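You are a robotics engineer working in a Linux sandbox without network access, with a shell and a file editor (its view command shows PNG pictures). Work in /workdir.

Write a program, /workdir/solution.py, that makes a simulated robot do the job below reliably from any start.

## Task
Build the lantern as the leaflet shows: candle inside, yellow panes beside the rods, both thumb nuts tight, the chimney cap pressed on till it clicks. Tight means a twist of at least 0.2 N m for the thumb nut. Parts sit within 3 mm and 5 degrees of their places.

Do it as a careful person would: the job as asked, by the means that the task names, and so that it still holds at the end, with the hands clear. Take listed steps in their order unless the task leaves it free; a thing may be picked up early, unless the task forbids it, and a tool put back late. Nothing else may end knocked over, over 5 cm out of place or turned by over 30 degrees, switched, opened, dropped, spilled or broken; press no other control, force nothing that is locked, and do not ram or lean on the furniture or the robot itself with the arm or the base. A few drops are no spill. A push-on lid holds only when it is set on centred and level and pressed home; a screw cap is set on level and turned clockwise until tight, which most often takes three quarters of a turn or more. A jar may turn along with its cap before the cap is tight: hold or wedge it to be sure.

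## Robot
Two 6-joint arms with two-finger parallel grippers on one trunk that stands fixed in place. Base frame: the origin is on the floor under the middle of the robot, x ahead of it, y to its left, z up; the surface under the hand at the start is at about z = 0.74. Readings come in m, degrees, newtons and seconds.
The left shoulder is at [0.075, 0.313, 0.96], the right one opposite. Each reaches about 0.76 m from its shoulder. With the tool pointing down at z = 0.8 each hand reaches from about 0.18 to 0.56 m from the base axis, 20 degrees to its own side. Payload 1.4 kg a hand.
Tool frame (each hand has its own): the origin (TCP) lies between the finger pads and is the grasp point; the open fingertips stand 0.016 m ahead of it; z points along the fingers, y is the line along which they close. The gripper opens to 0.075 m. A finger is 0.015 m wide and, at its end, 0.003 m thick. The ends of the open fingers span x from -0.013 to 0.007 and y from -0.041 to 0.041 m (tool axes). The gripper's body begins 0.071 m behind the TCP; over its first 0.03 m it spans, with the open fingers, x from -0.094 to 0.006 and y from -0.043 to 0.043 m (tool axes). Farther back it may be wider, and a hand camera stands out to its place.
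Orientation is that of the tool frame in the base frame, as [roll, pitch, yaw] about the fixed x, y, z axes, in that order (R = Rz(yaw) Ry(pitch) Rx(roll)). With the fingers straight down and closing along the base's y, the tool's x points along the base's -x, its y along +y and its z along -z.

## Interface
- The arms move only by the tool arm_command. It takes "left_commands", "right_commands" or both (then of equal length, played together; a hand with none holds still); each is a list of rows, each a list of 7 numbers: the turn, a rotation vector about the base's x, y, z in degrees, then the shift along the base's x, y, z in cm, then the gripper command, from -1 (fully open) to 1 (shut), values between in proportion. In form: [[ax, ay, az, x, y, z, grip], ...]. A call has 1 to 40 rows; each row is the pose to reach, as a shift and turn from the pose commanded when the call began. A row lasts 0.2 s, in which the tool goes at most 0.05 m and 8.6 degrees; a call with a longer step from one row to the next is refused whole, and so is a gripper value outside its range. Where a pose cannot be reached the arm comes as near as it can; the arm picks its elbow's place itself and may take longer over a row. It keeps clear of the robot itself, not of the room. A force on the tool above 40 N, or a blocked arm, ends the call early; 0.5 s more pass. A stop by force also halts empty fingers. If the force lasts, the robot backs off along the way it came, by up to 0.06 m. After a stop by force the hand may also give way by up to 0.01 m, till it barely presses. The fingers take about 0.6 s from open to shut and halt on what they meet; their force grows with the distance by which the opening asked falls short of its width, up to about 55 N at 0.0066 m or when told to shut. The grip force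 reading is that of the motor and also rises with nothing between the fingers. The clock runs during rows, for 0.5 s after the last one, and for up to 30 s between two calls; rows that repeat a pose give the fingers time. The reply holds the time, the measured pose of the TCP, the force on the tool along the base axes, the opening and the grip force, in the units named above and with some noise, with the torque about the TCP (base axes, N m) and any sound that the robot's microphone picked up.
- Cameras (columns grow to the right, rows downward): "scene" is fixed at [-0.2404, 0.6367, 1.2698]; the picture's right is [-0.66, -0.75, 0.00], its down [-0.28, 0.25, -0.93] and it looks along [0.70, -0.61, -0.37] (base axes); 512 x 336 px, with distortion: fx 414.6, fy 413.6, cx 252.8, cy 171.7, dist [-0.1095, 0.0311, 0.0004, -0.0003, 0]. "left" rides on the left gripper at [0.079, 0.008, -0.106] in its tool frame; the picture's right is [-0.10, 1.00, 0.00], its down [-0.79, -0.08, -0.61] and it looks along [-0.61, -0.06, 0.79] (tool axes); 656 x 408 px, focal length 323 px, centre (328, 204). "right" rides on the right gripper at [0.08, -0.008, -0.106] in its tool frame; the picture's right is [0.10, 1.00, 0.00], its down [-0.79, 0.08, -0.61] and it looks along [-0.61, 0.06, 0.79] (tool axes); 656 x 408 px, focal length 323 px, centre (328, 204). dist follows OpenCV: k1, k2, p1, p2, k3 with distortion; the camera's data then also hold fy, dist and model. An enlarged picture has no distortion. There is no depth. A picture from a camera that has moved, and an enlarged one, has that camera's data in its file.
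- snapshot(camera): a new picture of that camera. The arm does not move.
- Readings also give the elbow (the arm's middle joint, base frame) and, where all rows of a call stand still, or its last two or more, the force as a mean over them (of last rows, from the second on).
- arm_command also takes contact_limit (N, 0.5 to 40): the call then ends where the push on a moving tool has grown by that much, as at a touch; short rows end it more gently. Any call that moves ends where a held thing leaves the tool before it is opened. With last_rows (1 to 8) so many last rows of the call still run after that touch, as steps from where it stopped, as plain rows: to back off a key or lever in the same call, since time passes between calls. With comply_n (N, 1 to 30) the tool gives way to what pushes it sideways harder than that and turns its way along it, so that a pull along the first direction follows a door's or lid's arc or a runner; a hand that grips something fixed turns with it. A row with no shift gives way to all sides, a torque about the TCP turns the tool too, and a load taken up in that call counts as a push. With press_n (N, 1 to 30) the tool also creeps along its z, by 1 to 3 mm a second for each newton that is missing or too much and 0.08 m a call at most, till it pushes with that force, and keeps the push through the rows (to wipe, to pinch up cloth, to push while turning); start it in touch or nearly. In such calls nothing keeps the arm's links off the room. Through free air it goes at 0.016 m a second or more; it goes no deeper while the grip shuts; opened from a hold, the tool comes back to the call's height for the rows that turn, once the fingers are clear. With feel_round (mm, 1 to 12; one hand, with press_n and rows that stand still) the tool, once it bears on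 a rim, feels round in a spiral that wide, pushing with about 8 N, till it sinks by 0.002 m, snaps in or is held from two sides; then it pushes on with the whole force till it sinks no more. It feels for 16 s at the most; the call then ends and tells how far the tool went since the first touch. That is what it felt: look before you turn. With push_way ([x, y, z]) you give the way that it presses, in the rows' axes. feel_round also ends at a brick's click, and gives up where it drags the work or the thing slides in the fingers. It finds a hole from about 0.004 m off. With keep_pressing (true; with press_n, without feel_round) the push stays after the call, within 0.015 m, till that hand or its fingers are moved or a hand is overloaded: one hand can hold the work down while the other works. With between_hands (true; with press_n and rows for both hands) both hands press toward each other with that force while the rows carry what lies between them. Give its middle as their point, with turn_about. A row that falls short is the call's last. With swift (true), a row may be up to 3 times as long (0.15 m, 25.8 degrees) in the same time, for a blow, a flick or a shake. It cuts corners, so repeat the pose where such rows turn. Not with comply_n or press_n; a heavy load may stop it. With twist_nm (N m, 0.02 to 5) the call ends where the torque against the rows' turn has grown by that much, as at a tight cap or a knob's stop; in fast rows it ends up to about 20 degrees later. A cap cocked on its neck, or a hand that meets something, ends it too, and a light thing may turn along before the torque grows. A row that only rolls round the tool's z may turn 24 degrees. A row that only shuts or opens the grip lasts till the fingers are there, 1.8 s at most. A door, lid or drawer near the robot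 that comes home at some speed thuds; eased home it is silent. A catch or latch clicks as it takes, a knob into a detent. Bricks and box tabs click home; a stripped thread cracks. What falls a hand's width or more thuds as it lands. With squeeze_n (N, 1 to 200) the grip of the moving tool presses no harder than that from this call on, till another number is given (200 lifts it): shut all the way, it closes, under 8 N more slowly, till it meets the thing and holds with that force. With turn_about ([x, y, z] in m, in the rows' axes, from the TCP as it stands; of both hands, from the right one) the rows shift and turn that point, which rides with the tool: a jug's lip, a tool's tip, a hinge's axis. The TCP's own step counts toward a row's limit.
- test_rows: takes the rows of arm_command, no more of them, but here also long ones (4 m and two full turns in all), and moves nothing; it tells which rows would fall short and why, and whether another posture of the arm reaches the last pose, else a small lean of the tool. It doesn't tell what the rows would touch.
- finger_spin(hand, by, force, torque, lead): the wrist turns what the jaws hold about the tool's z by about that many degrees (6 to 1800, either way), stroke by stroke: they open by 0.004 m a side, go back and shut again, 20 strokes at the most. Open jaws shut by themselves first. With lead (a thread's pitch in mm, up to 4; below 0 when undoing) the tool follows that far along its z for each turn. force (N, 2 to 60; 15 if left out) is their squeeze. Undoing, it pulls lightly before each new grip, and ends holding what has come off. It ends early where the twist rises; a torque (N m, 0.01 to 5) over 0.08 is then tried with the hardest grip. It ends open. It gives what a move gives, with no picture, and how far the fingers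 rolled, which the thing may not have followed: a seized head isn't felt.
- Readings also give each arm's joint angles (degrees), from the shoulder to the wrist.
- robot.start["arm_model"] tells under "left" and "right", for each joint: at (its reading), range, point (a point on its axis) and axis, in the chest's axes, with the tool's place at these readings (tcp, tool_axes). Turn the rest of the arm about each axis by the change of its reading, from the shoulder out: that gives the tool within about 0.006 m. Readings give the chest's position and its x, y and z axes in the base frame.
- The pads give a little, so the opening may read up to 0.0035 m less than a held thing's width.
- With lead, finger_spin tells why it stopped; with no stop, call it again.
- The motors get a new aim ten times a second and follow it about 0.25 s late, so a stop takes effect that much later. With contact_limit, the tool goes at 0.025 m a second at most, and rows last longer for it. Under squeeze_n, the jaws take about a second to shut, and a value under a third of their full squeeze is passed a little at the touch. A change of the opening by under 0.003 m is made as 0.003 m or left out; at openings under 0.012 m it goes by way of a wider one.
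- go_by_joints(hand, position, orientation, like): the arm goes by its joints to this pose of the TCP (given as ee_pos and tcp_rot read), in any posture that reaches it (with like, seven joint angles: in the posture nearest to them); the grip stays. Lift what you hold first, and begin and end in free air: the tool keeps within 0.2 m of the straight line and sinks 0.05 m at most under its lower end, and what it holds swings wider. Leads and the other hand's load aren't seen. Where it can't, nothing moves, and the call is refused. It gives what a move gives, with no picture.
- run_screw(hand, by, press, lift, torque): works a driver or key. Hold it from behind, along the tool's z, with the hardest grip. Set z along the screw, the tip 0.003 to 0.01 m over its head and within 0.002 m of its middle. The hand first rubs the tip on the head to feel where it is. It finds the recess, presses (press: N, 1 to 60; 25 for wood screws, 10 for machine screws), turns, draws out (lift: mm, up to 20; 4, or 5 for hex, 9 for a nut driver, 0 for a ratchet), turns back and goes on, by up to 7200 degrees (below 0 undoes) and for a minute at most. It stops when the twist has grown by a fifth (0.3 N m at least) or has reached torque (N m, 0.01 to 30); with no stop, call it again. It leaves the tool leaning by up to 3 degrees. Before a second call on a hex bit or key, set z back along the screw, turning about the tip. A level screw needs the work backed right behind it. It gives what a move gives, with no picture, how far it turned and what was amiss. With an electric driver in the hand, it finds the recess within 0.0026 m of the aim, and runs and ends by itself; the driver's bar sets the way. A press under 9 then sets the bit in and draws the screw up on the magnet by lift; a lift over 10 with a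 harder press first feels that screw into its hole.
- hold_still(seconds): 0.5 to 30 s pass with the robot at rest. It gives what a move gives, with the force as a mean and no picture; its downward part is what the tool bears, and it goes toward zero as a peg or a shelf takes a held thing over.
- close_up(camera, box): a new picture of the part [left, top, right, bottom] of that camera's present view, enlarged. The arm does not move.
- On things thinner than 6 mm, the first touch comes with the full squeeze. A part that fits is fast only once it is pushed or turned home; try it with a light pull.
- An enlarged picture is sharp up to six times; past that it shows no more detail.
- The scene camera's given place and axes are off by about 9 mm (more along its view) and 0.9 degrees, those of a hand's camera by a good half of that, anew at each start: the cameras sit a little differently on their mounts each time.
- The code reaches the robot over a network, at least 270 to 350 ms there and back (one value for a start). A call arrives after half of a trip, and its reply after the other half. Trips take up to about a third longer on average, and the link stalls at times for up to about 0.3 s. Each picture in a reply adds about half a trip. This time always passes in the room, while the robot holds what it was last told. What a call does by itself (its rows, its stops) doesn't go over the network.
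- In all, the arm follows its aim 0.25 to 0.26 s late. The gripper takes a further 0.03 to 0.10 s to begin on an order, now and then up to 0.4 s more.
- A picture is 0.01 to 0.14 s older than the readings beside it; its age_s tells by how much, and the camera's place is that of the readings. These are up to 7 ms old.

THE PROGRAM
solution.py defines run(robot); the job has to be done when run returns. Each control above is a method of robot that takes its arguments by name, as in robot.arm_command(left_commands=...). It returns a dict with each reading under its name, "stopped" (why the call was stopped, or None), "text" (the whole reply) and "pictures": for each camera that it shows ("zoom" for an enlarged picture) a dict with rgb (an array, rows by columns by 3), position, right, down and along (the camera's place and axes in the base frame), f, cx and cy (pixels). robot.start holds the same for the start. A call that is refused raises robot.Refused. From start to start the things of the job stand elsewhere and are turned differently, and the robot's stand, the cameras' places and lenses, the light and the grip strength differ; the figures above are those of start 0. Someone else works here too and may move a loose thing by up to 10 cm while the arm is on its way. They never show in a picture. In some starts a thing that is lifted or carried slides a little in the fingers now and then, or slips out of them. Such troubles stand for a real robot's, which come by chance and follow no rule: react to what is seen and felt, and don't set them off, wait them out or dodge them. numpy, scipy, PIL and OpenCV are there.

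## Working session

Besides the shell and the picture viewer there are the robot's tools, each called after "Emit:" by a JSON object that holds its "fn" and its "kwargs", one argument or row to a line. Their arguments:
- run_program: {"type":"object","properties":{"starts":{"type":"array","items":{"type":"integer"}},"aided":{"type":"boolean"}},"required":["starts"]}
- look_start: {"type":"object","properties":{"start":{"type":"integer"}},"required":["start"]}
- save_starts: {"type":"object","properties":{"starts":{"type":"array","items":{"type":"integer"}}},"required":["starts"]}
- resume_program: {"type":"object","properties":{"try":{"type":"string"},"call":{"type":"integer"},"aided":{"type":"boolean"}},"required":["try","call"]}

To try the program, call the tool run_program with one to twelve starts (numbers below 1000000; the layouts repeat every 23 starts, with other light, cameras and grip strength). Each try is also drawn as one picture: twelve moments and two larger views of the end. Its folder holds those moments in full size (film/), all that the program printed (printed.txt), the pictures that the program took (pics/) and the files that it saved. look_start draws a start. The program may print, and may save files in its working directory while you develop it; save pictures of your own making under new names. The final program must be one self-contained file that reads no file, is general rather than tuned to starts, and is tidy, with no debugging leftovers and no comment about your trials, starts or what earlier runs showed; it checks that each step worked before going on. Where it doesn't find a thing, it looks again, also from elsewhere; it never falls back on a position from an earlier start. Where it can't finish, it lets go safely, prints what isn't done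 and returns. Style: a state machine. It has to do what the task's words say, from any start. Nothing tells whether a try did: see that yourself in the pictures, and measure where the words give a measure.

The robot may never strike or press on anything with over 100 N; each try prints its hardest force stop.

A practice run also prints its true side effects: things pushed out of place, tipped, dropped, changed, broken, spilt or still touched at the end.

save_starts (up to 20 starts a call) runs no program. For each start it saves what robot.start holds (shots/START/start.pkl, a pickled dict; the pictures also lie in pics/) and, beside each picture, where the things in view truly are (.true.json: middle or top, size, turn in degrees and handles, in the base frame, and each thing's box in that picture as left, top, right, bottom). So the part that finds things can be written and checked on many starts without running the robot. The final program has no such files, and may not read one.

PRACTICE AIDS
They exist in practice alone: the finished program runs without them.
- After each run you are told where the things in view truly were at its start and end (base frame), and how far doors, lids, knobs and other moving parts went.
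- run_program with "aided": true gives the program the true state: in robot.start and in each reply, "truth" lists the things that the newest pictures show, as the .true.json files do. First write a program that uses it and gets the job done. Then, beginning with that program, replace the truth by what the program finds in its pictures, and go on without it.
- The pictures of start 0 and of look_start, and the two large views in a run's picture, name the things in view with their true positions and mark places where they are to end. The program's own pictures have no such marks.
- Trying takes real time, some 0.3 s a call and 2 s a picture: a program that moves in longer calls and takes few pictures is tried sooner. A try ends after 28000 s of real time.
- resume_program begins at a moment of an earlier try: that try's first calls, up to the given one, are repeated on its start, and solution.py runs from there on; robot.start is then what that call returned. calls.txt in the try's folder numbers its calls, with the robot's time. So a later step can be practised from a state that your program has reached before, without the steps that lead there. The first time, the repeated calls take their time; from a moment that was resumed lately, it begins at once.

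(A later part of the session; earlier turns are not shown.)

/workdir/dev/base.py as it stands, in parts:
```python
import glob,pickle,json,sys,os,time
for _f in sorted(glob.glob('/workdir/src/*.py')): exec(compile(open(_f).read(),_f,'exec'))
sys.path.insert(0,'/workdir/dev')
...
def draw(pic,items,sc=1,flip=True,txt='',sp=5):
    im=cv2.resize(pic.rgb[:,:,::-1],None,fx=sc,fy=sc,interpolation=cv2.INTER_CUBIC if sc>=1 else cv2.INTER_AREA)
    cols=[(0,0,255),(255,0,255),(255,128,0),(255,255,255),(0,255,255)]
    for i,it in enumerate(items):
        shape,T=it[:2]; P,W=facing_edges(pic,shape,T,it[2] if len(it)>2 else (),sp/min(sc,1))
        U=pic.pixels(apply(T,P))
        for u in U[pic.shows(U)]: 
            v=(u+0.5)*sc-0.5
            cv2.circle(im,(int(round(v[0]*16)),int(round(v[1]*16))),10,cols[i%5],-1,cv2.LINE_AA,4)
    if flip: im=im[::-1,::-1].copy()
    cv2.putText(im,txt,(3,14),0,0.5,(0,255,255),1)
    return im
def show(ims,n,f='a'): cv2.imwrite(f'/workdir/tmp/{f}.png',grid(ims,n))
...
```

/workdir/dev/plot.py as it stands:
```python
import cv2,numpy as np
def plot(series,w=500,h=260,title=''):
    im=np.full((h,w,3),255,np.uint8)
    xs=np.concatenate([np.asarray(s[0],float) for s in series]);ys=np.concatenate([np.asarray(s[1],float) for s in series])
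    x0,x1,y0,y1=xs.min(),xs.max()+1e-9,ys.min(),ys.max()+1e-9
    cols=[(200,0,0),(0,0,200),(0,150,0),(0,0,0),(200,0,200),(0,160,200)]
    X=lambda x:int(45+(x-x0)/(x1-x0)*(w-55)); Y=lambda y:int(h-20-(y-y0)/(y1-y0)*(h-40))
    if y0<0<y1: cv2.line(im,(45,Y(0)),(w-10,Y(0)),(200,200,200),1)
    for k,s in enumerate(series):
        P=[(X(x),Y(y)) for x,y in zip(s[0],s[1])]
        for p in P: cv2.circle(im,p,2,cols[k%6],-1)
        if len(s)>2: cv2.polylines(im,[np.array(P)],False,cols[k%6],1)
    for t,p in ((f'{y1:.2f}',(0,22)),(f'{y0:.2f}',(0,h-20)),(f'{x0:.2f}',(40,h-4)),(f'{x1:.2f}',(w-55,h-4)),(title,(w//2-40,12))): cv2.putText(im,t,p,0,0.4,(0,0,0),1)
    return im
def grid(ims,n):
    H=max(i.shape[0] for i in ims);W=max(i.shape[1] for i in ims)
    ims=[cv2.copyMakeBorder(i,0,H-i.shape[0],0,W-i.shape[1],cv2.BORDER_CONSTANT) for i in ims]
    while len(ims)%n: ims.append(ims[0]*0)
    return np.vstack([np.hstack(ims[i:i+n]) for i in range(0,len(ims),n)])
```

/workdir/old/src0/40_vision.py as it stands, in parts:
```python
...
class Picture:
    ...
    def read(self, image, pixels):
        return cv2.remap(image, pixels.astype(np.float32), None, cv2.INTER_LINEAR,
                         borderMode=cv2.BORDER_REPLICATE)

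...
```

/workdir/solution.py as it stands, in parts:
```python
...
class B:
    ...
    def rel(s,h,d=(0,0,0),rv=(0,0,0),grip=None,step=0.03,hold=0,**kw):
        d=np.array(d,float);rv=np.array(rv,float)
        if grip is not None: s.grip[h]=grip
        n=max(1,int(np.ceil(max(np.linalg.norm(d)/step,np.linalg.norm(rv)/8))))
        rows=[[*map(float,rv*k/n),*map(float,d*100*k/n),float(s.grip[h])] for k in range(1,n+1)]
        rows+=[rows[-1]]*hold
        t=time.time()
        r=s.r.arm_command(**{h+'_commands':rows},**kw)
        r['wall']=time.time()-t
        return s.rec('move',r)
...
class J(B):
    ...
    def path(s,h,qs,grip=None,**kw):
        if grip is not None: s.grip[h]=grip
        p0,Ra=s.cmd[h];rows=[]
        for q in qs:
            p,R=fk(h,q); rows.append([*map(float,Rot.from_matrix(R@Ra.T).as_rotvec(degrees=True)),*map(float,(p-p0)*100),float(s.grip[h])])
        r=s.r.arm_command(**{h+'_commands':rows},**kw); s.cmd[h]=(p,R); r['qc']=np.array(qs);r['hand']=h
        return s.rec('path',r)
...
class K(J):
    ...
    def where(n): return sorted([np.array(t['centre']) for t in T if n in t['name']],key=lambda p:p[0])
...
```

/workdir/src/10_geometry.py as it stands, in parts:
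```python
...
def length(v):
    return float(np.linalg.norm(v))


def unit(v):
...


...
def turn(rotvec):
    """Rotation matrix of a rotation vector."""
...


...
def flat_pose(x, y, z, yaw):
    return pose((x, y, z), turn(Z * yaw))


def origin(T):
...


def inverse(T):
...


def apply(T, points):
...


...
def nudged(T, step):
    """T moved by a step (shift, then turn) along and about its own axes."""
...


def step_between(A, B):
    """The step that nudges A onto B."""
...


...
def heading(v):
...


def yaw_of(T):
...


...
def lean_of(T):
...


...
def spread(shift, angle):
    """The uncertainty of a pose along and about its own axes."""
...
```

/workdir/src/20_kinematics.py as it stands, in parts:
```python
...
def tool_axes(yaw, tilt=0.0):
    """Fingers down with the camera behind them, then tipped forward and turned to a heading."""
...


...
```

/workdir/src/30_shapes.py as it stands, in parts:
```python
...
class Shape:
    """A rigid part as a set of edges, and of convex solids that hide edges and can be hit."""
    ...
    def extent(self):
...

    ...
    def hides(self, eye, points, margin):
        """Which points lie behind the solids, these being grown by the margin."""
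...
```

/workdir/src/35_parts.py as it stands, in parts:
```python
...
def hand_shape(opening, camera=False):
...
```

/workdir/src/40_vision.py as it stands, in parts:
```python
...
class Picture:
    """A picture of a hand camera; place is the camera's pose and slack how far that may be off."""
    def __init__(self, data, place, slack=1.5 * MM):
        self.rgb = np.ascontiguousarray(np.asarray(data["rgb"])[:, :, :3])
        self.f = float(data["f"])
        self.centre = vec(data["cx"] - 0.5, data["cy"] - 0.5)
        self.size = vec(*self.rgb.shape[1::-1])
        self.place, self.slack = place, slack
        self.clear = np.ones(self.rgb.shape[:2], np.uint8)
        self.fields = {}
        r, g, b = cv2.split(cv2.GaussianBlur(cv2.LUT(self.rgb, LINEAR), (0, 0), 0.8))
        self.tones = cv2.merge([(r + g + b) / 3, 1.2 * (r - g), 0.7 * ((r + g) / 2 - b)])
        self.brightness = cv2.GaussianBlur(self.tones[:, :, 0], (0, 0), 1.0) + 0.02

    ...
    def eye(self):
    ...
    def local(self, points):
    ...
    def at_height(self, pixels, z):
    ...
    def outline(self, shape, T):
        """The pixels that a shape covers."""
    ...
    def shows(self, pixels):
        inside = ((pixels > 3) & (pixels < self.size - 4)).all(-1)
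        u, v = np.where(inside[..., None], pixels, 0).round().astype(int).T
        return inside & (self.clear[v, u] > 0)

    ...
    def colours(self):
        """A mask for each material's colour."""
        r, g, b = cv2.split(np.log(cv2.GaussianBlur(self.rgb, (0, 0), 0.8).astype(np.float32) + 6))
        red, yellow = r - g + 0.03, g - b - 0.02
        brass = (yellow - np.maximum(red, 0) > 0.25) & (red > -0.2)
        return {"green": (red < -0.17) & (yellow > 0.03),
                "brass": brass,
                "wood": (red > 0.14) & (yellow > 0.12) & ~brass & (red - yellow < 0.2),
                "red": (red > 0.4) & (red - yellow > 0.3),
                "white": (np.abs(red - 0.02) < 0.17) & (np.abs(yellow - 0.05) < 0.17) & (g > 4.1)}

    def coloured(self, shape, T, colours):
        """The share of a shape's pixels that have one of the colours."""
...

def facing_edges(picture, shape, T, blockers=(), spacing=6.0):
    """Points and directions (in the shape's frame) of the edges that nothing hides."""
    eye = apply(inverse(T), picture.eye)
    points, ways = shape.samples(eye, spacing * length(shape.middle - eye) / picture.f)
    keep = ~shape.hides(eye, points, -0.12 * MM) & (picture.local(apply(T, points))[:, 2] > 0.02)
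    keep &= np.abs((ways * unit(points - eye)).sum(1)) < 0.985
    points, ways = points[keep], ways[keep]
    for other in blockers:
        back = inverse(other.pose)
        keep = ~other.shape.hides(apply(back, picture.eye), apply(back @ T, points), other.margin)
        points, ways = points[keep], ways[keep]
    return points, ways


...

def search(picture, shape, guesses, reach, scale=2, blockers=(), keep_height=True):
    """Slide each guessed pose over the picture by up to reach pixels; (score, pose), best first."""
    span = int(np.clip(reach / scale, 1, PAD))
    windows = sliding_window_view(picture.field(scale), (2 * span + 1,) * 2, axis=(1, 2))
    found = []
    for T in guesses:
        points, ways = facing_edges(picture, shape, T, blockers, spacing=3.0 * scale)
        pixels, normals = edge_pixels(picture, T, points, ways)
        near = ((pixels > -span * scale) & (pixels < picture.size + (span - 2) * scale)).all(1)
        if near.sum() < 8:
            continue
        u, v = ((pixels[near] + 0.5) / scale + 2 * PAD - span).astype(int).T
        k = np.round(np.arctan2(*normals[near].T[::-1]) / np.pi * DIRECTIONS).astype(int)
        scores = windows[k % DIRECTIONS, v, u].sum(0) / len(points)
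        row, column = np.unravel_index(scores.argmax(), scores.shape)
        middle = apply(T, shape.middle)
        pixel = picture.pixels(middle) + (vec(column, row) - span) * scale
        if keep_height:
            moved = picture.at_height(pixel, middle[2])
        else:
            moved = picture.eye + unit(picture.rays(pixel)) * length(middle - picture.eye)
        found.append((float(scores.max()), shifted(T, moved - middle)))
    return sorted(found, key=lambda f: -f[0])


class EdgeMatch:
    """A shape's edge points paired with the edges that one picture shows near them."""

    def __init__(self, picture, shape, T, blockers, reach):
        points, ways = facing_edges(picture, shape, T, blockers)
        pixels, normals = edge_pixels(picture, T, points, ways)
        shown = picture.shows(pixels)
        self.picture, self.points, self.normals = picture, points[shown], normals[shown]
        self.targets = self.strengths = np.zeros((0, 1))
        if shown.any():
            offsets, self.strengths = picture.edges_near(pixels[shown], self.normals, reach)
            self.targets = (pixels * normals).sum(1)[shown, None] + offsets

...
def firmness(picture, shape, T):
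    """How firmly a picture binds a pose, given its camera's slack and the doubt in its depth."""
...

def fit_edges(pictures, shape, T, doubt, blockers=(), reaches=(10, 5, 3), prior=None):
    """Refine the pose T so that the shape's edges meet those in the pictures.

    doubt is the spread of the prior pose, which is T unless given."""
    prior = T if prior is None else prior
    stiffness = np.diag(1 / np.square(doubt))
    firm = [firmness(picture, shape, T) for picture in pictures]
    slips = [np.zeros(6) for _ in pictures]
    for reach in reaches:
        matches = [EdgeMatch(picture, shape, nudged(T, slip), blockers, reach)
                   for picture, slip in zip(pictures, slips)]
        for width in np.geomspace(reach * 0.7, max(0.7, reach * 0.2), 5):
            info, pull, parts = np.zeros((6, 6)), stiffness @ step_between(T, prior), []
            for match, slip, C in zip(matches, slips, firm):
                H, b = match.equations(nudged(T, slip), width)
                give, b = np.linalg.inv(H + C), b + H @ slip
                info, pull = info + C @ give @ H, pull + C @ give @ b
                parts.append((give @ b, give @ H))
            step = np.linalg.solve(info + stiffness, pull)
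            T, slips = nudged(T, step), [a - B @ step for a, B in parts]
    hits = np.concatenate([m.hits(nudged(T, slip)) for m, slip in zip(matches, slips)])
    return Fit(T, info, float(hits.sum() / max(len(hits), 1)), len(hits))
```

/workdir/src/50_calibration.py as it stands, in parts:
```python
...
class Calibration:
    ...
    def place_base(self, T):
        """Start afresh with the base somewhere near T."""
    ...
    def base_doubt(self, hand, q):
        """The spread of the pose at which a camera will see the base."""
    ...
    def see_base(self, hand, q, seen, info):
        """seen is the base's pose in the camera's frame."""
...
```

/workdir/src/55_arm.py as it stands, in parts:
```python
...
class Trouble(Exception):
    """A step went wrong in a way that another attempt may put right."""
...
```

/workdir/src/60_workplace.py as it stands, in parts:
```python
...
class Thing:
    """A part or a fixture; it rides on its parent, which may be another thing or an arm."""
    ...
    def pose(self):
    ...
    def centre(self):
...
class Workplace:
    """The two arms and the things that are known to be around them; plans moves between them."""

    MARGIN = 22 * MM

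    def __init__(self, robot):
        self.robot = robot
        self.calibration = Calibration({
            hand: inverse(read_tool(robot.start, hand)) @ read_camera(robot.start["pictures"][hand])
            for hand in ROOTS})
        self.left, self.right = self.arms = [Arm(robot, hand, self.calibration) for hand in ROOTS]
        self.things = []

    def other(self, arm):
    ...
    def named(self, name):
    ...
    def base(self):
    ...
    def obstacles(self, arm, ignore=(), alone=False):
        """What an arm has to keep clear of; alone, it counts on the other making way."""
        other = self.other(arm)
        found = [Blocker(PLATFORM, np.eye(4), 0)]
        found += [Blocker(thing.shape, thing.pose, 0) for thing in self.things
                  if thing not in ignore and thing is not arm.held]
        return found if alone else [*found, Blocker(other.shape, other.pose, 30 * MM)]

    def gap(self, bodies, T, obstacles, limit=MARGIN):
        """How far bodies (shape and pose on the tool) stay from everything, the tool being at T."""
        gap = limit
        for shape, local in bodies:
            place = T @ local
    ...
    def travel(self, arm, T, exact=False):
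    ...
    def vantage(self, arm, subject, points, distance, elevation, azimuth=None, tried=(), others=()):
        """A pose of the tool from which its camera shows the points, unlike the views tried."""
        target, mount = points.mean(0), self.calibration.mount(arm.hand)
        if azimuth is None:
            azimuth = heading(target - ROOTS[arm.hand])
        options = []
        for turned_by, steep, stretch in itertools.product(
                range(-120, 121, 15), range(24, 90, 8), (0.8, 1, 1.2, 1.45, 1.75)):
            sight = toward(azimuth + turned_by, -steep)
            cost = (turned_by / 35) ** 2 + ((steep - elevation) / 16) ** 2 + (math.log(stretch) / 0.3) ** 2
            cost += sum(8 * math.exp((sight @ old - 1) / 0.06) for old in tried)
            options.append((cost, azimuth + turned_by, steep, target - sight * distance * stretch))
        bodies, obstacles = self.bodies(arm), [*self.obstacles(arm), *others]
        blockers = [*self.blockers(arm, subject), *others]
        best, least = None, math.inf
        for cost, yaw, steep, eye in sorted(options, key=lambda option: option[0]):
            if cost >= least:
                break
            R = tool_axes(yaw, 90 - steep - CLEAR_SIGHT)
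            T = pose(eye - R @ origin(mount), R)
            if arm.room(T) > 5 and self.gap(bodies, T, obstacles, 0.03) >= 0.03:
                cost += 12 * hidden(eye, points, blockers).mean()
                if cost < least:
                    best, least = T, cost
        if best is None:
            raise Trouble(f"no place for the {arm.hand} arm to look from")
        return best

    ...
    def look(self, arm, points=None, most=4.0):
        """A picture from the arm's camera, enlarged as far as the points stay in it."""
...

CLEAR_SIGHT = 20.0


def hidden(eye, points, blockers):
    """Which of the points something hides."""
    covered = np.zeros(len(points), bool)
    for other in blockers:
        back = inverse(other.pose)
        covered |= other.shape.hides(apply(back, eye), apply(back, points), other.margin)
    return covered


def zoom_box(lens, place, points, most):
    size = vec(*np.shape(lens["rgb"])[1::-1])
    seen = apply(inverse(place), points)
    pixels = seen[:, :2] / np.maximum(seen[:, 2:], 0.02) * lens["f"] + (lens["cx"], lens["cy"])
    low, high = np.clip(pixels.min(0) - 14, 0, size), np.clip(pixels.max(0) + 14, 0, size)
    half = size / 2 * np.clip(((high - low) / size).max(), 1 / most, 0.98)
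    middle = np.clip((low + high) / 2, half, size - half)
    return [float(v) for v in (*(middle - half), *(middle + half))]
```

```bash
cd /workdir; python3 - <<'E'
s=open('src/40_vision.py').read()
s=s.replace('''def fit_edges(pictures, shape, T, doubt, blockers=(), reaches=(10, 5, 3), prior=None):
    """Refine the pose T so that the shape's edges meet those in the pictures.

    doubt is the spread of the prior pose, which is T unless given."""
    prior = T if prior is None else prior
    stiffness = np.diag(1 / np.square(doubt))
    firm = [firmness(picture, shape, T) for picture in pictures]
    slips = [np.zeros(6) for _ in pictures]
    for reach in reaches:
        matches = [EdgeMatch(picture, shape, nudged(T, slip), blockers, reach)
                   for picture, slip in zip(pictures, slips)]''','''def fit_edges(pictures, shape, T, doubt, starts=None, reaches=(10, 5, 3)):
    """Refine the pose T, whose spread is doubt, so that the shape's edges meet those in the
    pictures; starts may tell for each picture about where it shows the shape."""
    prior, stiffness = T, np.diag(1 / np.square(doubt))
    firm = [firmness(picture, shape, T) for picture in pictures]
    slips = [step_between(T, start) for start in starts or [T] * len(pictures)]
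    for reach in reaches:
        matches = [EdgeMatch(picture, shape, nudged(T, slip), reach)
                   for picture, slip in zip(pictures, slips)]''')
s=s.replace('def facing_edges(picture, shape, T, blockers=(), spacing=6.0):','def facing_edges(picture, shape, T, spacing=6.0):')
s=s.replace('''    points, ways = points[keep], ways[keep]
    for other in blockers:
        back = inverse(other.pose)
        keep = ~other.shape.hides(apply(back, picture.eye), apply(back @ T, points), other.margin)
        points, ways = points[keep], ways[keep]
    return points, ways
''','''    points, ways = points[keep], ways[keep]
    keep = ~hidden(picture.eye, apply(T, points), picture.blockers)
    return points[keep], ways[keep]
''')
s=s.replace('def facing_edges(','''def hidden(eye, points, blockers):
    """Which of the points something hides."""
    covered = np.zeros(len(points), bool)
    for other in blockers:
        back = inverse(other.pose)
        covered |= other.shape.hides(apply(back, eye), apply(back, points), other.margin)
    return covered


def facing_edges(''')
s=s.replace('reach, scale=2, blockers=(), keep_height=True)','reach, scale=2, keep_height=True)').replace('facing_edges(picture, shape, T, blockers, spacing=3.0 * scale)','facing_edges(picture, shape, T, spacing=3.0 * scale)')
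s=s.replace('def __init__(self, picture, shape, T, blockers, reach):','def __init__(self, picture, shape, T, reach):').replace('facing_edges(picture, shape, T, blockers)','facing_edges(picture, shape, T)')
s=s.replace('self.place, self.slack = place, slack','self.place, self.slack, self.blockers = place, slack, []')
s=s.replace('''        brass = (yellow - np.maximum(red, 0) > 0.25) & (red > -0.2)
''','''        brass = (yellow - np.maximum(red, 0) > 0.25) & (red > -0.2)
        grey = (np.abs(red - 0.02) < 0.17) & (np.abs(yellow - 0.05) < 0.17)
        table = np.percentile(np.append(g[grey & (self.clear > 0)][::7], 4), 65)
''').replace('''"white": (np.abs(red - 0.02) < 0.17) & (np.abs(yellow - 0.05) < 0.17) & (g > 4.1)}''','''"grey": grey,
                "white": grey & (g > table + 0.15)}''')
s=s.replace('''        u, v = np.where(inside[..., None], pixels, 0).round().astype(int).T''','''        u, v = np.where(inside[:, None], pixels, 0).round().astype(int).T''')
s=s.replace('''    """Slide each guessed pose over the picture by up to reach pixels; (score, pose), best first."""''','''    """Slide each guessed pose over the picture by up to reach pixels; gives (score, pose) each."""''')
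s=s.replace('''        if near.sum() < 8:
            continue
''','''        if near.sum() < 8:
            found.append((0.0, T))
            continue
''').replace('    return sorted(found, key=lambda f: -f[0])\n','    return found\n\n\ndef best_first(found):\n    return sorted(found, key=lambda entry: -entry[0])\n')
open('src/40_vision.py','w').write(s)
s=open('src/60_workplace.py').read()
a=s.index('def hidden('); b=s.index('def zoom_box')
s=s[:a]+s[b:]
s=s.replace('''

CLEAR_SIGHT = 20.0

''','\n').replace('    MARGIN = 22 * MM\n','    MARGIN = 22 * MM\n    CLEAR_SIGHT = 20.0\n').replace('- CLEAR_SIGHT','- self.CLEAR_SIGHT')
open('src/60_workplace.py','w').write(s)
s=open('dev/base.py').read()
s=s.replace('facing_edges(pic,shape,T,it[2] if len(it)>2 else (),sp/min(sc,1))','facing_edges(pic,shape,T,sp/min(sc,1))')
open('dev/base.py','w').write(s)
E
cat > src/65_finding.py <<'E'
# ---------------------------------------------------------------- finding things

REGION = vec(0.14, -0.62), vec(0.76, 0.6)
LOOKOUTS = {"left": [(0.28, 0.24, -8), (0.28, 0.12, -25), (0.27, 0.36, 5), (0.22, 0.2, -35)],
            "right": [(0.28, -0.17, 8), (0.28, -0.3, 5), (0.27, -0.06, 25), (0.22, -0.25, -20)]}
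LEANS = {"candle": (0, 72, 90), "nut": (0, 22, 52, 90, 180), "cap": (0, 20, 35, 90, 180),
         "post": (0, 90), "red pane": (0,), "yellow pane": (0,)}


def attitudes(kind, step):
    """The ways in which a part may lie."""
    spins = np.arange(0, kind.spin or 1, step)
    found = [turn(Z * spin) for spin in spins]
    for lean in LEANS.get(kind.name, (0,))[1:]:
        headings = np.arange(0, 1 if lean == 180 else 360, step if lean > 45 else 2 * step)
        found += [turn(Z * way) @ turn(Y * lean) for way in headings]
    return found


def blobs(picture, mask, height, least):
    """Spots in the patches of a mask, as seen at a height; least is the smallest area."""
    mask = cv2.morphologyEx(mask.astype(np.uint8), cv2.MORPH_OPEN, np.ones((3, 3), np.uint8))
    labels = cv2.connectedComponents(mask)[1]
    v, u = np.nonzero(labels)
    spots, labels = picture.at_height(np.column_stack([u, v]), height), labels[v, u]
    areas = picture.local(spots)[:, 2] ** 3 / (picture.eye[2] - height) / picture.f ** 2
    inside = ((spots[:, :2] > REGION[0]) & (spots[:, :2] < REGION[1])).all(1)
    found = []
    for label in np.nonzero(np.bincount(labels, areas * inside) > least)[0]:
        patch, area = spots[inside & (labels == label)], areas[inside & (labels == label)]
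        cells = ((patch - patch.min(0)) // 0.065).astype(int) @ (1, 100, 0)
        found += [patch[cells == cell].mean(0) for cell in np.unique(cells)
                  if area[cells == cell].sum() > least]
    return found


class Finder(Workplace):
    """Finds things in the pictures of the hand cameras and keeps the calibration up to date."""

    def see_fingers(self, arm):
        given, shape = self.calibration.given_mounts[arm.hand], hand_shape(arm.opening)
        data = self.robot.snapshot(camera=arm.hand)["pictures"][arm.hand]
        picture = Picture(data, given, 0.05 * MM)
        guesses = [pose(Z * depth * MM) for depth in (-12, -4, 4, 12)]
        start = best_first(search(picture, shape, guesses, 40, 4, keep_height=False))[0][1]
        fit = fit_edges([picture], shape, np.eye(4), spread(5 * MM, 0.35), [start], (20, 12, 6, 3))
        note("fingers", [picture], shape, fit)  #DBG
        if fit.share > 0.8:
            self.calibration.see_fingers(arm.hand, inverse(given) @ fit.pose, fit.info)
        return fit.share > 0.8

    def to_lookout(self, arm, number):
        x, y, yaw = LOOKOUTS[arm.hand][number % len(LOOKOUTS[arm.hand])]
        self.travel(arm, pose((x, y, 1.04), tool_axes(yaw, 22)))

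    def floor(self, spot):
        """The height of what lies under a spot."""
        for name, top in (("base", 24), ("board", 10), ("rack", 10)):
            for thing in self.named(name):
                if (np.abs(apply(inverse(thing.pose), spot)[:2]) < thing.shape.extent[:2]).all():
                    return TABLE + top * MM
        return TABLE

    def resting(self, picture, shape, R, spot):
        """The pose of a part that is turned by R, rests on what is under it and is seen at a spot."""
        corners = (shape.corners - shape.middle) @ R.T
        foot = corners[corners[:, 2] < corners[:, 2].min() + 0.3 * MM].mean(0)
        pixel = picture.pixels(spot)
        spot = picture.at_height(pixel, TABLE + 5 * MM - foot[2])
        spot = picture.at_height(pixel, self.floor(spot + foot) - foot[2])
        return pose(spot - R @ shape.middle, R)

    def spots(self, picture, kind):
        """Where a picture shows a part's colour and no known thing accounts for it."""
        mask = picture.colours[kind.colours[0]] & (picture.clear > 0)
        for other in picture.blockers:
            mask &= cv2.dilate(picture.outline(other.shape, other.pose), np.ones((9, 9))) == 0
        least = min(0.2 * kind.shape.radius ** 2, 3e-4)
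        return blobs(picture, mask, TABLE + min(kind.shape.extent[2], 0.03), least)

    def find_large(self, picture, kind, shape, doubt):
        """The best fit of one of the large, upright things in a picture."""
        guesses = []
        for spot in self.spots(picture, kind):
            place = vec(*spot[:2], self.floor(spot))
            guesses += [pose(place, R) for R in attitudes(kind, 10)]
        found = best_first(search(picture, shape, guesses, 54, 3))[:30]
        found = best_first([(score * picture.coloured(shape, T, kind.colours), T) for score, T in found])
        fits = [fit_edges([picture], shape, T, doubt, reaches=(12, 8, 4, 3)) for _, T in found[:5]]
        fits = [fit for fit in fits if picture.coloured(shape, fit.pose, kind.colours) > 0.5]
        best = max(fits, key=lambda fit: fit.share * fit.count ** 0.5, default=None)
        note(f"large {kind.name}", [picture], shape, best)  #DBG
        return best if best and best.share > 0.55 and best.count > 40 else None

    def refit(self, picture, shape, T, doubt, reach):
        """Fit a shape that is within about the reach of the pose T."""
        pixels = reach * picture.f / length(apply(T, shape.middle) - picture.eye)
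        scale = int(np.clip(pixels / 10, 2, 4))
        start = search(picture, shape, [T], pixels, scale, keep_height=False)[0][1]
        fits = [fit_edges([picture], shape, T, doubt, [first], reaches)
                for first, reaches in ((start, (12, 7, 4, 3)), (start, (5, 3, 3)), (T, (7, 4, 3)))]
        return max(fits, key=lambda fit: fit.share)

    def frame(self):
        """The base with what stands firmly on it: the things, and their joint shape."""
        things = [self.base, *(thing for thing in self.things
                               if thing.fitted and thing.kind.name in ("post", "roof"))]
        shape = Shape()
        for thing in things:
            shape.add(thing.shape, thing.local)
        return things, shape

    def anchor(self, arm, picture):
        """Place a picture by the base that it shows, and learn from the difference."""
        things, shape = self.frame()
        picture.blockers, picture.slack = self.blockers(arm, things), 0.1 * MM
        doubt = 1.5 * self.calibration.base_doubt(arm.hand, arm.q)
        fit = self.refit(picture, shape, self.base.pose, doubt, 2 * doubt[:3].max())
        good = fit.share > 0.6 and fit.count > 40
        note("anchor", [picture], shape, fit, step_between(self.base.pose, fit.pose))  #DBG
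        if good:
            seen = inverse(picture.place) @ fit.pose
            self.calibration.see_base(arm.hand, arm.q, seen, fit.info)
            picture.place = self.base.pose @ inverse(seen)
        picture.slack = 0.25 * MM if good else 1.5 * MM
        return good

    def find_base(self):
        kind = KINDS["base"]
        self.things = [thing for thing in self.things if thing.kind is not kind]
        for number, arm in itertools.product(range(4), (self.right, self.left)):
            self.to_lookout(arm, number)
            picture = self.look(arm)
            picture.blockers = self.blockers(arm, ())
            fit = self.find_large(picture, kind, BASE, spread(0.02, 3))
            if fit:
                self.calibration.place_base(fit.pose)
                self.things.append(Thing(kind, np.eye(4), self.calibration))
                if self.anchor(arm, self.look(arm, apply(fit.pose, BASE.corners), 1.8)):
                    return
                self.things.pop()
        raise Trouble("the base is nowhere to be seen")

    def view_base(self, arm, swing_by, elevation):
        things, shape = self.frame()
        points = apply(self.base.pose, shape.corners)
        azimuth = heading(self.base.centre - ROOTS[arm.hand]) + swing_by
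        self.travel(arm, self.vantage(arm, things, points, 0.3, elevation, azimuth))
        return self.anchor(arm, self.look(arm, points, 2))

    def find_fixture(self, arm, kind, shape):
        for number in range(4):
            self.to_lookout(arm, number)
            picture = self.look(arm)
            picture.blockers = self.blockers(arm, ())
            fit = self.find_large(picture, kind, shape, vec(0.02, 0.02, 0.006, 3, 3, 6))
            if fit:
                self.things.append(Thing(kind, fit.pose))
                return self.things[-1]
        return None

    def two_views(self, arm, spot, radius, tried):
        points = spot + radius * np.vstack([np.eye(3), -np.eye(3)]) * (1, 1, 0.4)
        pictures = []
        for _ in range(2):
            self.travel(arm, self.vantage(arm, (), points, 0.24, 58, tried=tried))
            picture = self.look(arm, points, 3.5)
            picture.blockers = self.blockers(arm, ())
            pictures.append(picture)
            tried.append(unit(spot - picture.eye))
        return pictures
E
cat > dev/tail.py <<'E'


# ---------------------------------------------------------------- development only
import pickle, os, json, time, sys, io
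np.set_printoptions(precision=4, suppress=True, linewidth=200)
CONFIG = json.load(open('/workdir/dev/config.json'))
DEV = {}

class Wrap:
    def __init__(s, r):
        s.r, s.start, s.calls, s.Refused, s.truth, s.last = r, r.start, 0, r.Refused, r.start.get('truth'), r.start
        s.t = r.start.get('t', 0)
    def __getattr__(s, name):
        if name.startswith('__'): raise AttributeError(name)
        def call(**kw):
            s.calls += 1
            rep = getattr(s.r, name)(**kw)
            if 't' in rep: s.t = rep['t']; s.last = rep
            if rep.get('truth'): s.truth = rep['truth']
            with open('replies.txt', 'a') as f:
                f.write(f"#{s.calls} {name} " + str({k: (len(v) if k.endswith('commands') else v) for k, v in kw.items()}) + ' ' + ' | '.join(
                    l for l in rep['text'].split('\n') if not any(w in l for w in ('elbow', 'chest', 'allow a turn'))) [:900] + '\n')
            return rep
        return call

def fmt(v):
    if isinstance(v, np.ndarray) and v.shape == (4, 4): return f"[{(origin(v)*1e3).round(1)} yaw {yaw_of(v):.1f} lean {lean_of(v):.1f}]"
    if isinstance(v, np.ndarray) and v.shape == (6,): return str((v * [1e3, 1e3, 1e3, 1, 1, 1]).round(2))
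    if isinstance(v, float): return f"{v:.4g}"
    return str(v)

def say(*a):
    r = DEV['robot']
    with open('trace.txt', 'a') as f: f.write(f"{r.calls} t{r.t:.0f} " + ' '.join(fmt(v) for v in a) + '\n')

class P(pickle.Pickler):
    def persistent_id(s, o):
        if isinstance(o, Wrap): return 'robot'
        if isinstance(o, Kind): return 'kind:' + o.name
        if isinstance(o, (Shape, type)) or (callable(o) and getattr(o, '__module__', None) == __name__ and not hasattr(o, '__self__')):
            for k, v in globals().items():
                if v is o: return 'g:' + k
        return None
class U(pickle.Unpickler):
    def persistent_load(s, k):
        return DEV.get('robot') if k == 'robot' else KINDS[k[5:]] if k.startswith('kind:') else globals()[k[2:]]
def dump(o, f):
    with open(f, 'wb') as h: P(h).dump(o)
def load(f): return U(open(f, 'rb')).load()
Picture.__getstate__ = lambda s: dict(data=dict(rgb=cv2.imencode('.png', s.rgb)[1], f=s.f, cx=s.centre[0] + .5, cy=s.centre[1] + .5), place=s.place, slack=s.slack,
                                      blockers=s.blockers, clear=cv2.imencode('.png', s.clear)[1], tag=getattr(s, 'tag', None))
def _set(s, d):
    d['data']['rgb'] = cv2.imdecode(d['data']['rgb'], 1); s.__init__(d['data'], d['place'], d['slack'])
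    s.blockers, s.clear, s.tag = d['blockers'], cv2.imdecode(d['clear'], 0), d['tag']
Picture.__setstate__ = _set
Shape.__getstate__ = lambda s: {k: getattr(s, k) for k in ('lines', 'circles', 'cones', 'solids')}

def note(label, pictures, shape, fit, *more):
    if 'robot' not in DEV: return
    n = DEV['robot'].calls
    say(label, *((f"share {fit.share:.2f} n {fit.count}", fit.pose) if fit else ('none',)), *more)
    os.makedirs('dbg', exist_ok=True)
    dump((label, pictures, shape, fit, more, DEV['robot'].truth), f"dbg/{n:03d}_{label.replace(' ', '_')}.pkl")

def checkpoint(job, name):
    os.makedirs('ck', exist_ok=True)
    dump(job, f"ck/{DEV['robot'].calls}.pkl"); say('=====', name)

def truth(name): return [t for t in DEV['robot'].truth or [] if name in t['name']]
E
cat > dev/build.py <<'E'
"""build.py [final] [key=value ...]: writes /workdir/solution.py"""
import glob,sys,json,re
src=''
for f in sorted(glob.glob('/workdir/src/*.py')): src+=('\n\n' if src else '')+open(f).read().rstrip('\n')+'\n'
args=dict(a.split('=',1) if '=' in a else (a,1) for a in sys.argv[1:])
if 'final' in args:
    src=''.join(l for l in src.splitlines(True) if '#DBG' not in l)
else:
    src+=open('/workdir/dev/tail.py').read().replace("json.load(open('/workdir/dev/config.json'))",repr(args))
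    src+='\n'+open('/workdir/dev/'+args.get('main','main')+'.py').read()
compile(src,'solution.py','exec'); open('/workdir/solution.py','w').write(src); print(len(src.splitlines()),'lines')
E
cat > dev/p1.py <<'E'
def run(robot):
    robot = DEV['robot'] = Wrap(robot); t0 = time.time()
    w = Finder(robot)
    try:
        for arm in w.arms: w.see_fingers(arm)
        for arm in w.arms: w.to_lookout(arm, 0)
        w.find_base()
        for arm in (w.right, w.left):
            for sw, el in ((0, 50), (-40, 45), (40, 55), (0, 72)):
                w.view_base(arm, sw, el)
            w.to_lookout(arm, 0)
        say('base', w.base.pose, truth('base'))
        full = Shape().add(RACK, np.eye(4))
        for x in RACK_ROW: full.add(POST, pose(vec(x, -66, 10) * MM))
        rack = w.find_fixture(w.left, KINDS['rack'], full)
        for x in RACK_ROW:
            w.things.append(Thing(KINDS['post'], pose(vec(x, -66, 10) * MM), rack))
            w.things.append(Thing(KINDS['red pane'], flat_pose(x * MM, 40 * MM, 10 * MM, 90), rack))
        roof = w.find_fixture(w.right, KINDS['roof'], ROOF)
        board = w.find_fixture(w.right, KINDS['board'], BOARD)
        checkpoint(w, 'fixtures')
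        w.to_lookout(w.right, 0)
        p = w.look(w.right); p.blockers = w.blockers(w.right, ())
        note('overview', [p], None, None)
        for name in ('nut', 'candle'):
            for spot in w.spots(p, KINDS[name])[:5]:
                say(name, spot)
                ps = w.two_views(w.right, spot, 0.035 if name == 'nut' else 0.05, [])
                note('views ' + name, ps, None, None, spot)
    except Exception:
        import traceback; say(traceback.format_exc())
    say('real', time.time() - t0)
    print(' ' * 2500)
E
cat >> dev/base.py <<'E'
exec(compile(open('/workdir/dev/tail.py').read().replace("json.load(open('/workdir/dev/config.json'))","{}"),'tail','exec'))
def rundir(r):
    g=sorted(glob.glob(f'/workdir/runs/{r}*')); return g[-1]
E
cat > dev/v.py <<'E'
"""v.py RUN ncols scale pattern... : draws saved fits"""
from base import *
ims=[]
for run in sys.argv[1].split(','):
  for d in sorted(glob.glob(f'/workdir/runs/{run}')):
    for pat in sys.argv[4:]:
        for f in sorted(glob.glob(f'{d}/dbg/*{pat}*.pkl')):
            label,ps,shape,fit,more,tr=load(f)
            for p in ps:
                items=[(shape,fit.pose)] if fit else []
                ims.append(draw(p,items,float(sys.argv[3]),txt=d.split('start')[-1]+' '+os.path.basename(f)[:-4]+(f' {fit.share:.2f}' if fit else '')))
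show(ims,int(sys.argv[2]))
E
python3 dev/build.py main=p1; cd dev; python3 -c "
from base import *
print('ok')"
```

```text
1423 lines
ok
```

Emit:
{"fn": "run_program", "kwargs": {
  "starts": [0],
  "aided": true
}}

```text
start 0: the program ran to its end; ended at 74 s after 45 calls; force stops 0; side effects: none; picture: runs/013_start0/film.png
truly, at the start (base frame, m): lantern base middle [0.486, 0.076, 0.813], turned -106.0 degrees; grooved post middle [0.591, 0.258, 0.812], turned -90.0 degrees; grooved post middle [0.545, 0.258, 0.812], turned -90.0 degrees; grooved post middle [0.499, 0.258, 0.812], turned -90.0 degrees; grooved post middle [0.453, 0.258, 0.812], turned -90.0 degrees; red glass pane middle [0.589, 0.364, 0.802], turned -90.0 degrees; red glass pane middle [0.543, 0.364, 0.802], turned -90.0 degrees; yellow glass pane middle [0.5, 0.364, 0.802], turned -90.0 degrees; yellow glass pane middle [0.454, 0.364, 0.802], turned -90.0 degrees; pillar candle middle [0.371, -0.104, 0.77], turned -67.0 degrees; lantern roof middle [0.603, -0.239, 0.781], turned -95.0 degrees; thumb nut middle [0.39, -0.193, 0.747], turned 150.0 degrees; thumb nut middle [0.491, -0.257, 0.757], turned 85.0 degrees; chimney cap middle [0.479, -0.353, 0.757], turned 7.0 degrees; teal t-shirt middle [0.503, 0.589, 0.772], its own corners (two of the hem, then the upper outer ends) [[0.424, 0.585, 0.741], [0.496, 0.593, 0.741], [0.552, 0.491, 0.741], [0.448, 0.666, 0.741]], the middle of its top edge [0.587, 0.567, 0.745], 20% lying open; square parts board middle [0.568, -0.236, 0.745], turned -95.0 degrees
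truly, at the end (base frame, m): lantern base middle [0.486, 0.076, 0.813], turned -106.0 degrees; grooved post middle [0.591, 0.258, 0.812], turned -90.0 degrees; grooved post middle [0.545, 0.258, 0.812], turned -90.0 degrees; grooved post middle [0.499, 0.258, 0.812], turned -90.0 degrees; grooved post middle [0.453, 0.258, 0.812], turned -90.0 degrees; red glass pane middle [0.589, 0.364, 0.802], turned -90.0 degrees; red glass pane middle [0.543, 0.364, 0.802], turned -90.0 degrees; yellow glass pane middle [0.5, 0.364, 0.802], turned -90.0 degrees; yellow glass pane middle [0.454, 0.364, 0.802], turned -90.0 degrees; pillar candle middle [0.371, -0.104, 0.77], turned -67.0 degrees; lantern roof middle [0.603, -0.239, 0.781], turned -95.0 degrees; thumb nut middle [0.39, -0.193, 0.747], turned 150.0 degrees; thumb nut middle [0.491, -0.257, 0.757], turned 85.0 degrees; chimney cap middle [0.479, -0.353, 0.757], turned 7.0 degrees; square parts board middle [0.568, -0.236, 0.745], turned -95.0 degrees; striped cloth middle [0.477, -0.515, 0.761], its own corners [[0.583, -0.501, 0.753], [0.55, -0.593, 0.741], [0.472, -0.566, 0.788], [0.414, -0.419, 0.741]], 25% lying open
```

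```bash
cd /workdir; cut -c1-220 runs/013_start0/trace.txt; cd dev; python3 v.py 013_start0 4 0.6 large views anchor
```

```text
1 t0 fingers share 0.93 n 156 [[ 4.6  2.2 -5.9] yaw -0.2 lean 0.4]
2 t0 fingers share 0.98 n 144 [[-2.9 -1.2 -0.6] yaw 0.2 lean 0.3]
6 t8 large base share 0.63 n 304 [[534.9 124.3 748.4] yaw 78.1 lean 4.8]
7 t8 anchor share 0.61 n 526 [[518.8 112.6 745.4] yaw 76.6 lean 1.5] [-14.78  13.31   5.41  -0.61  -1.37  -1.54]
9 t14 anchor share 0.36 n 611 [[506.5 106.3 741.8] yaw 76.5 lean 0.4] [ 1.73  6.67  1.78 -0.4  -0.   -0.23]
11 t16 anchor share 0.42 n 620 [[509.  102.6 745.6] yaw 74.5 lean 3.2] [-1.27  3.38  5.64 -3.05 -1.09 -2.26]
13 t19 anchor share 0.49 n 474 [[500.   94.4 753.9] yaw 76.9 lean 0.8] [-11.33  10.27  13.88   0.13  -0.81   0.17]
15 t23 anchor share 0.51 n 586 [[500.1  94.6 738.7] yaw 76.7 lean 1.6] [-11.12  10.23  -1.35  -1.47  -0.63  -0.09]
18 t29 anchor share 0.62 n 664 [[493.7  70.8 745.6] yaw 75.5 lean 0.6] [-35.71  10.99   5.56  -0.23   0.5   -1.2 ]
20 t32 anchor share 0.96 n 599 [[505.8  84.1 740.8] yaw 74.2 lean 1.3] [ 2.68  1.41  0.83 -0.96 -0.89 -0.01]
22 t36 anchor share 0.98 n 563 [[502.3  80.2 741.1] yaw 74.1 lean 0.6] [-1.24  0.3   1.06 -0.55 -0.24 -0.18]
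24 t38 anchor share 0.98 n 644 [[504.4  79.9 740.8] yaw 73.5 lean 0.2] [ 1.27 -0.41  0.78 -0.23 -0.02  0.16]
25 t42 base [[503.7  79.  740. ] yaw 73.3 lean 0.0] [{'name': 'lantern base', 'centre': [0.486, 0.076, 0.813], 'size': [0.188, 0.134, 0.146], 'yaw': -106.0, 'tilt': 0, 'foot_top_z': [0.74, 0.886]}]
27 t44 large rack share 0.68 n 683 [[569.4 324.  746.4] yaw 1.8 lean 1.5]
29 t50 large roof share 0.65 n 177 [[ 628.3 -265.8  746.2] yaw 80.7 lean 7.8]
31 t53 large board share 0.88 n 94 [[ 571.5 -259.8  741.3] yaw 82.2 lean 1.9]
31 t53 ===== fixtures
33 t55 overview none
33 t55 nut [ 0.3903 -0.1984  0.7475]
37 t60 views nut none [ 0.3903 -0.1984  0.7475]
37 t60 nut [ 0.4812 -0.3744  0.7475]
41 t68 views nut none [ 0.4812 -0.3744  0.7475]
41 t68 nut [ 0.508  -0.2755  0.7475]
45 t74 views nut none [ 0.508  -0.2755  0.7475]
45 t74 nut [0.5286 0.5029 0.7475]
45 t74 Traceback (most recent call last):
  File "solution.py", line 1418, in run
    ps = w.two_views(w.right, spot, 0.035 if name == 'nut' else 0.05, [])
  File "solution.py", line 1315, in two_views
    self.travel(arm, self.vantage(arm, (), points, 0.24, 58, tried=tried))
                     ~~~~~~~~~~~~^^^^^^^^^^^^^^^^^^^^^^^^^^^^^^^^^^^^^^^^
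  File "solution.py", line 1115, in vantage
    raise Trouble(f"no place for the {arm.hand} arm to look from")
<run_path>.Trouble: no place for the right arm to look from

45 t74 real 77.99
```

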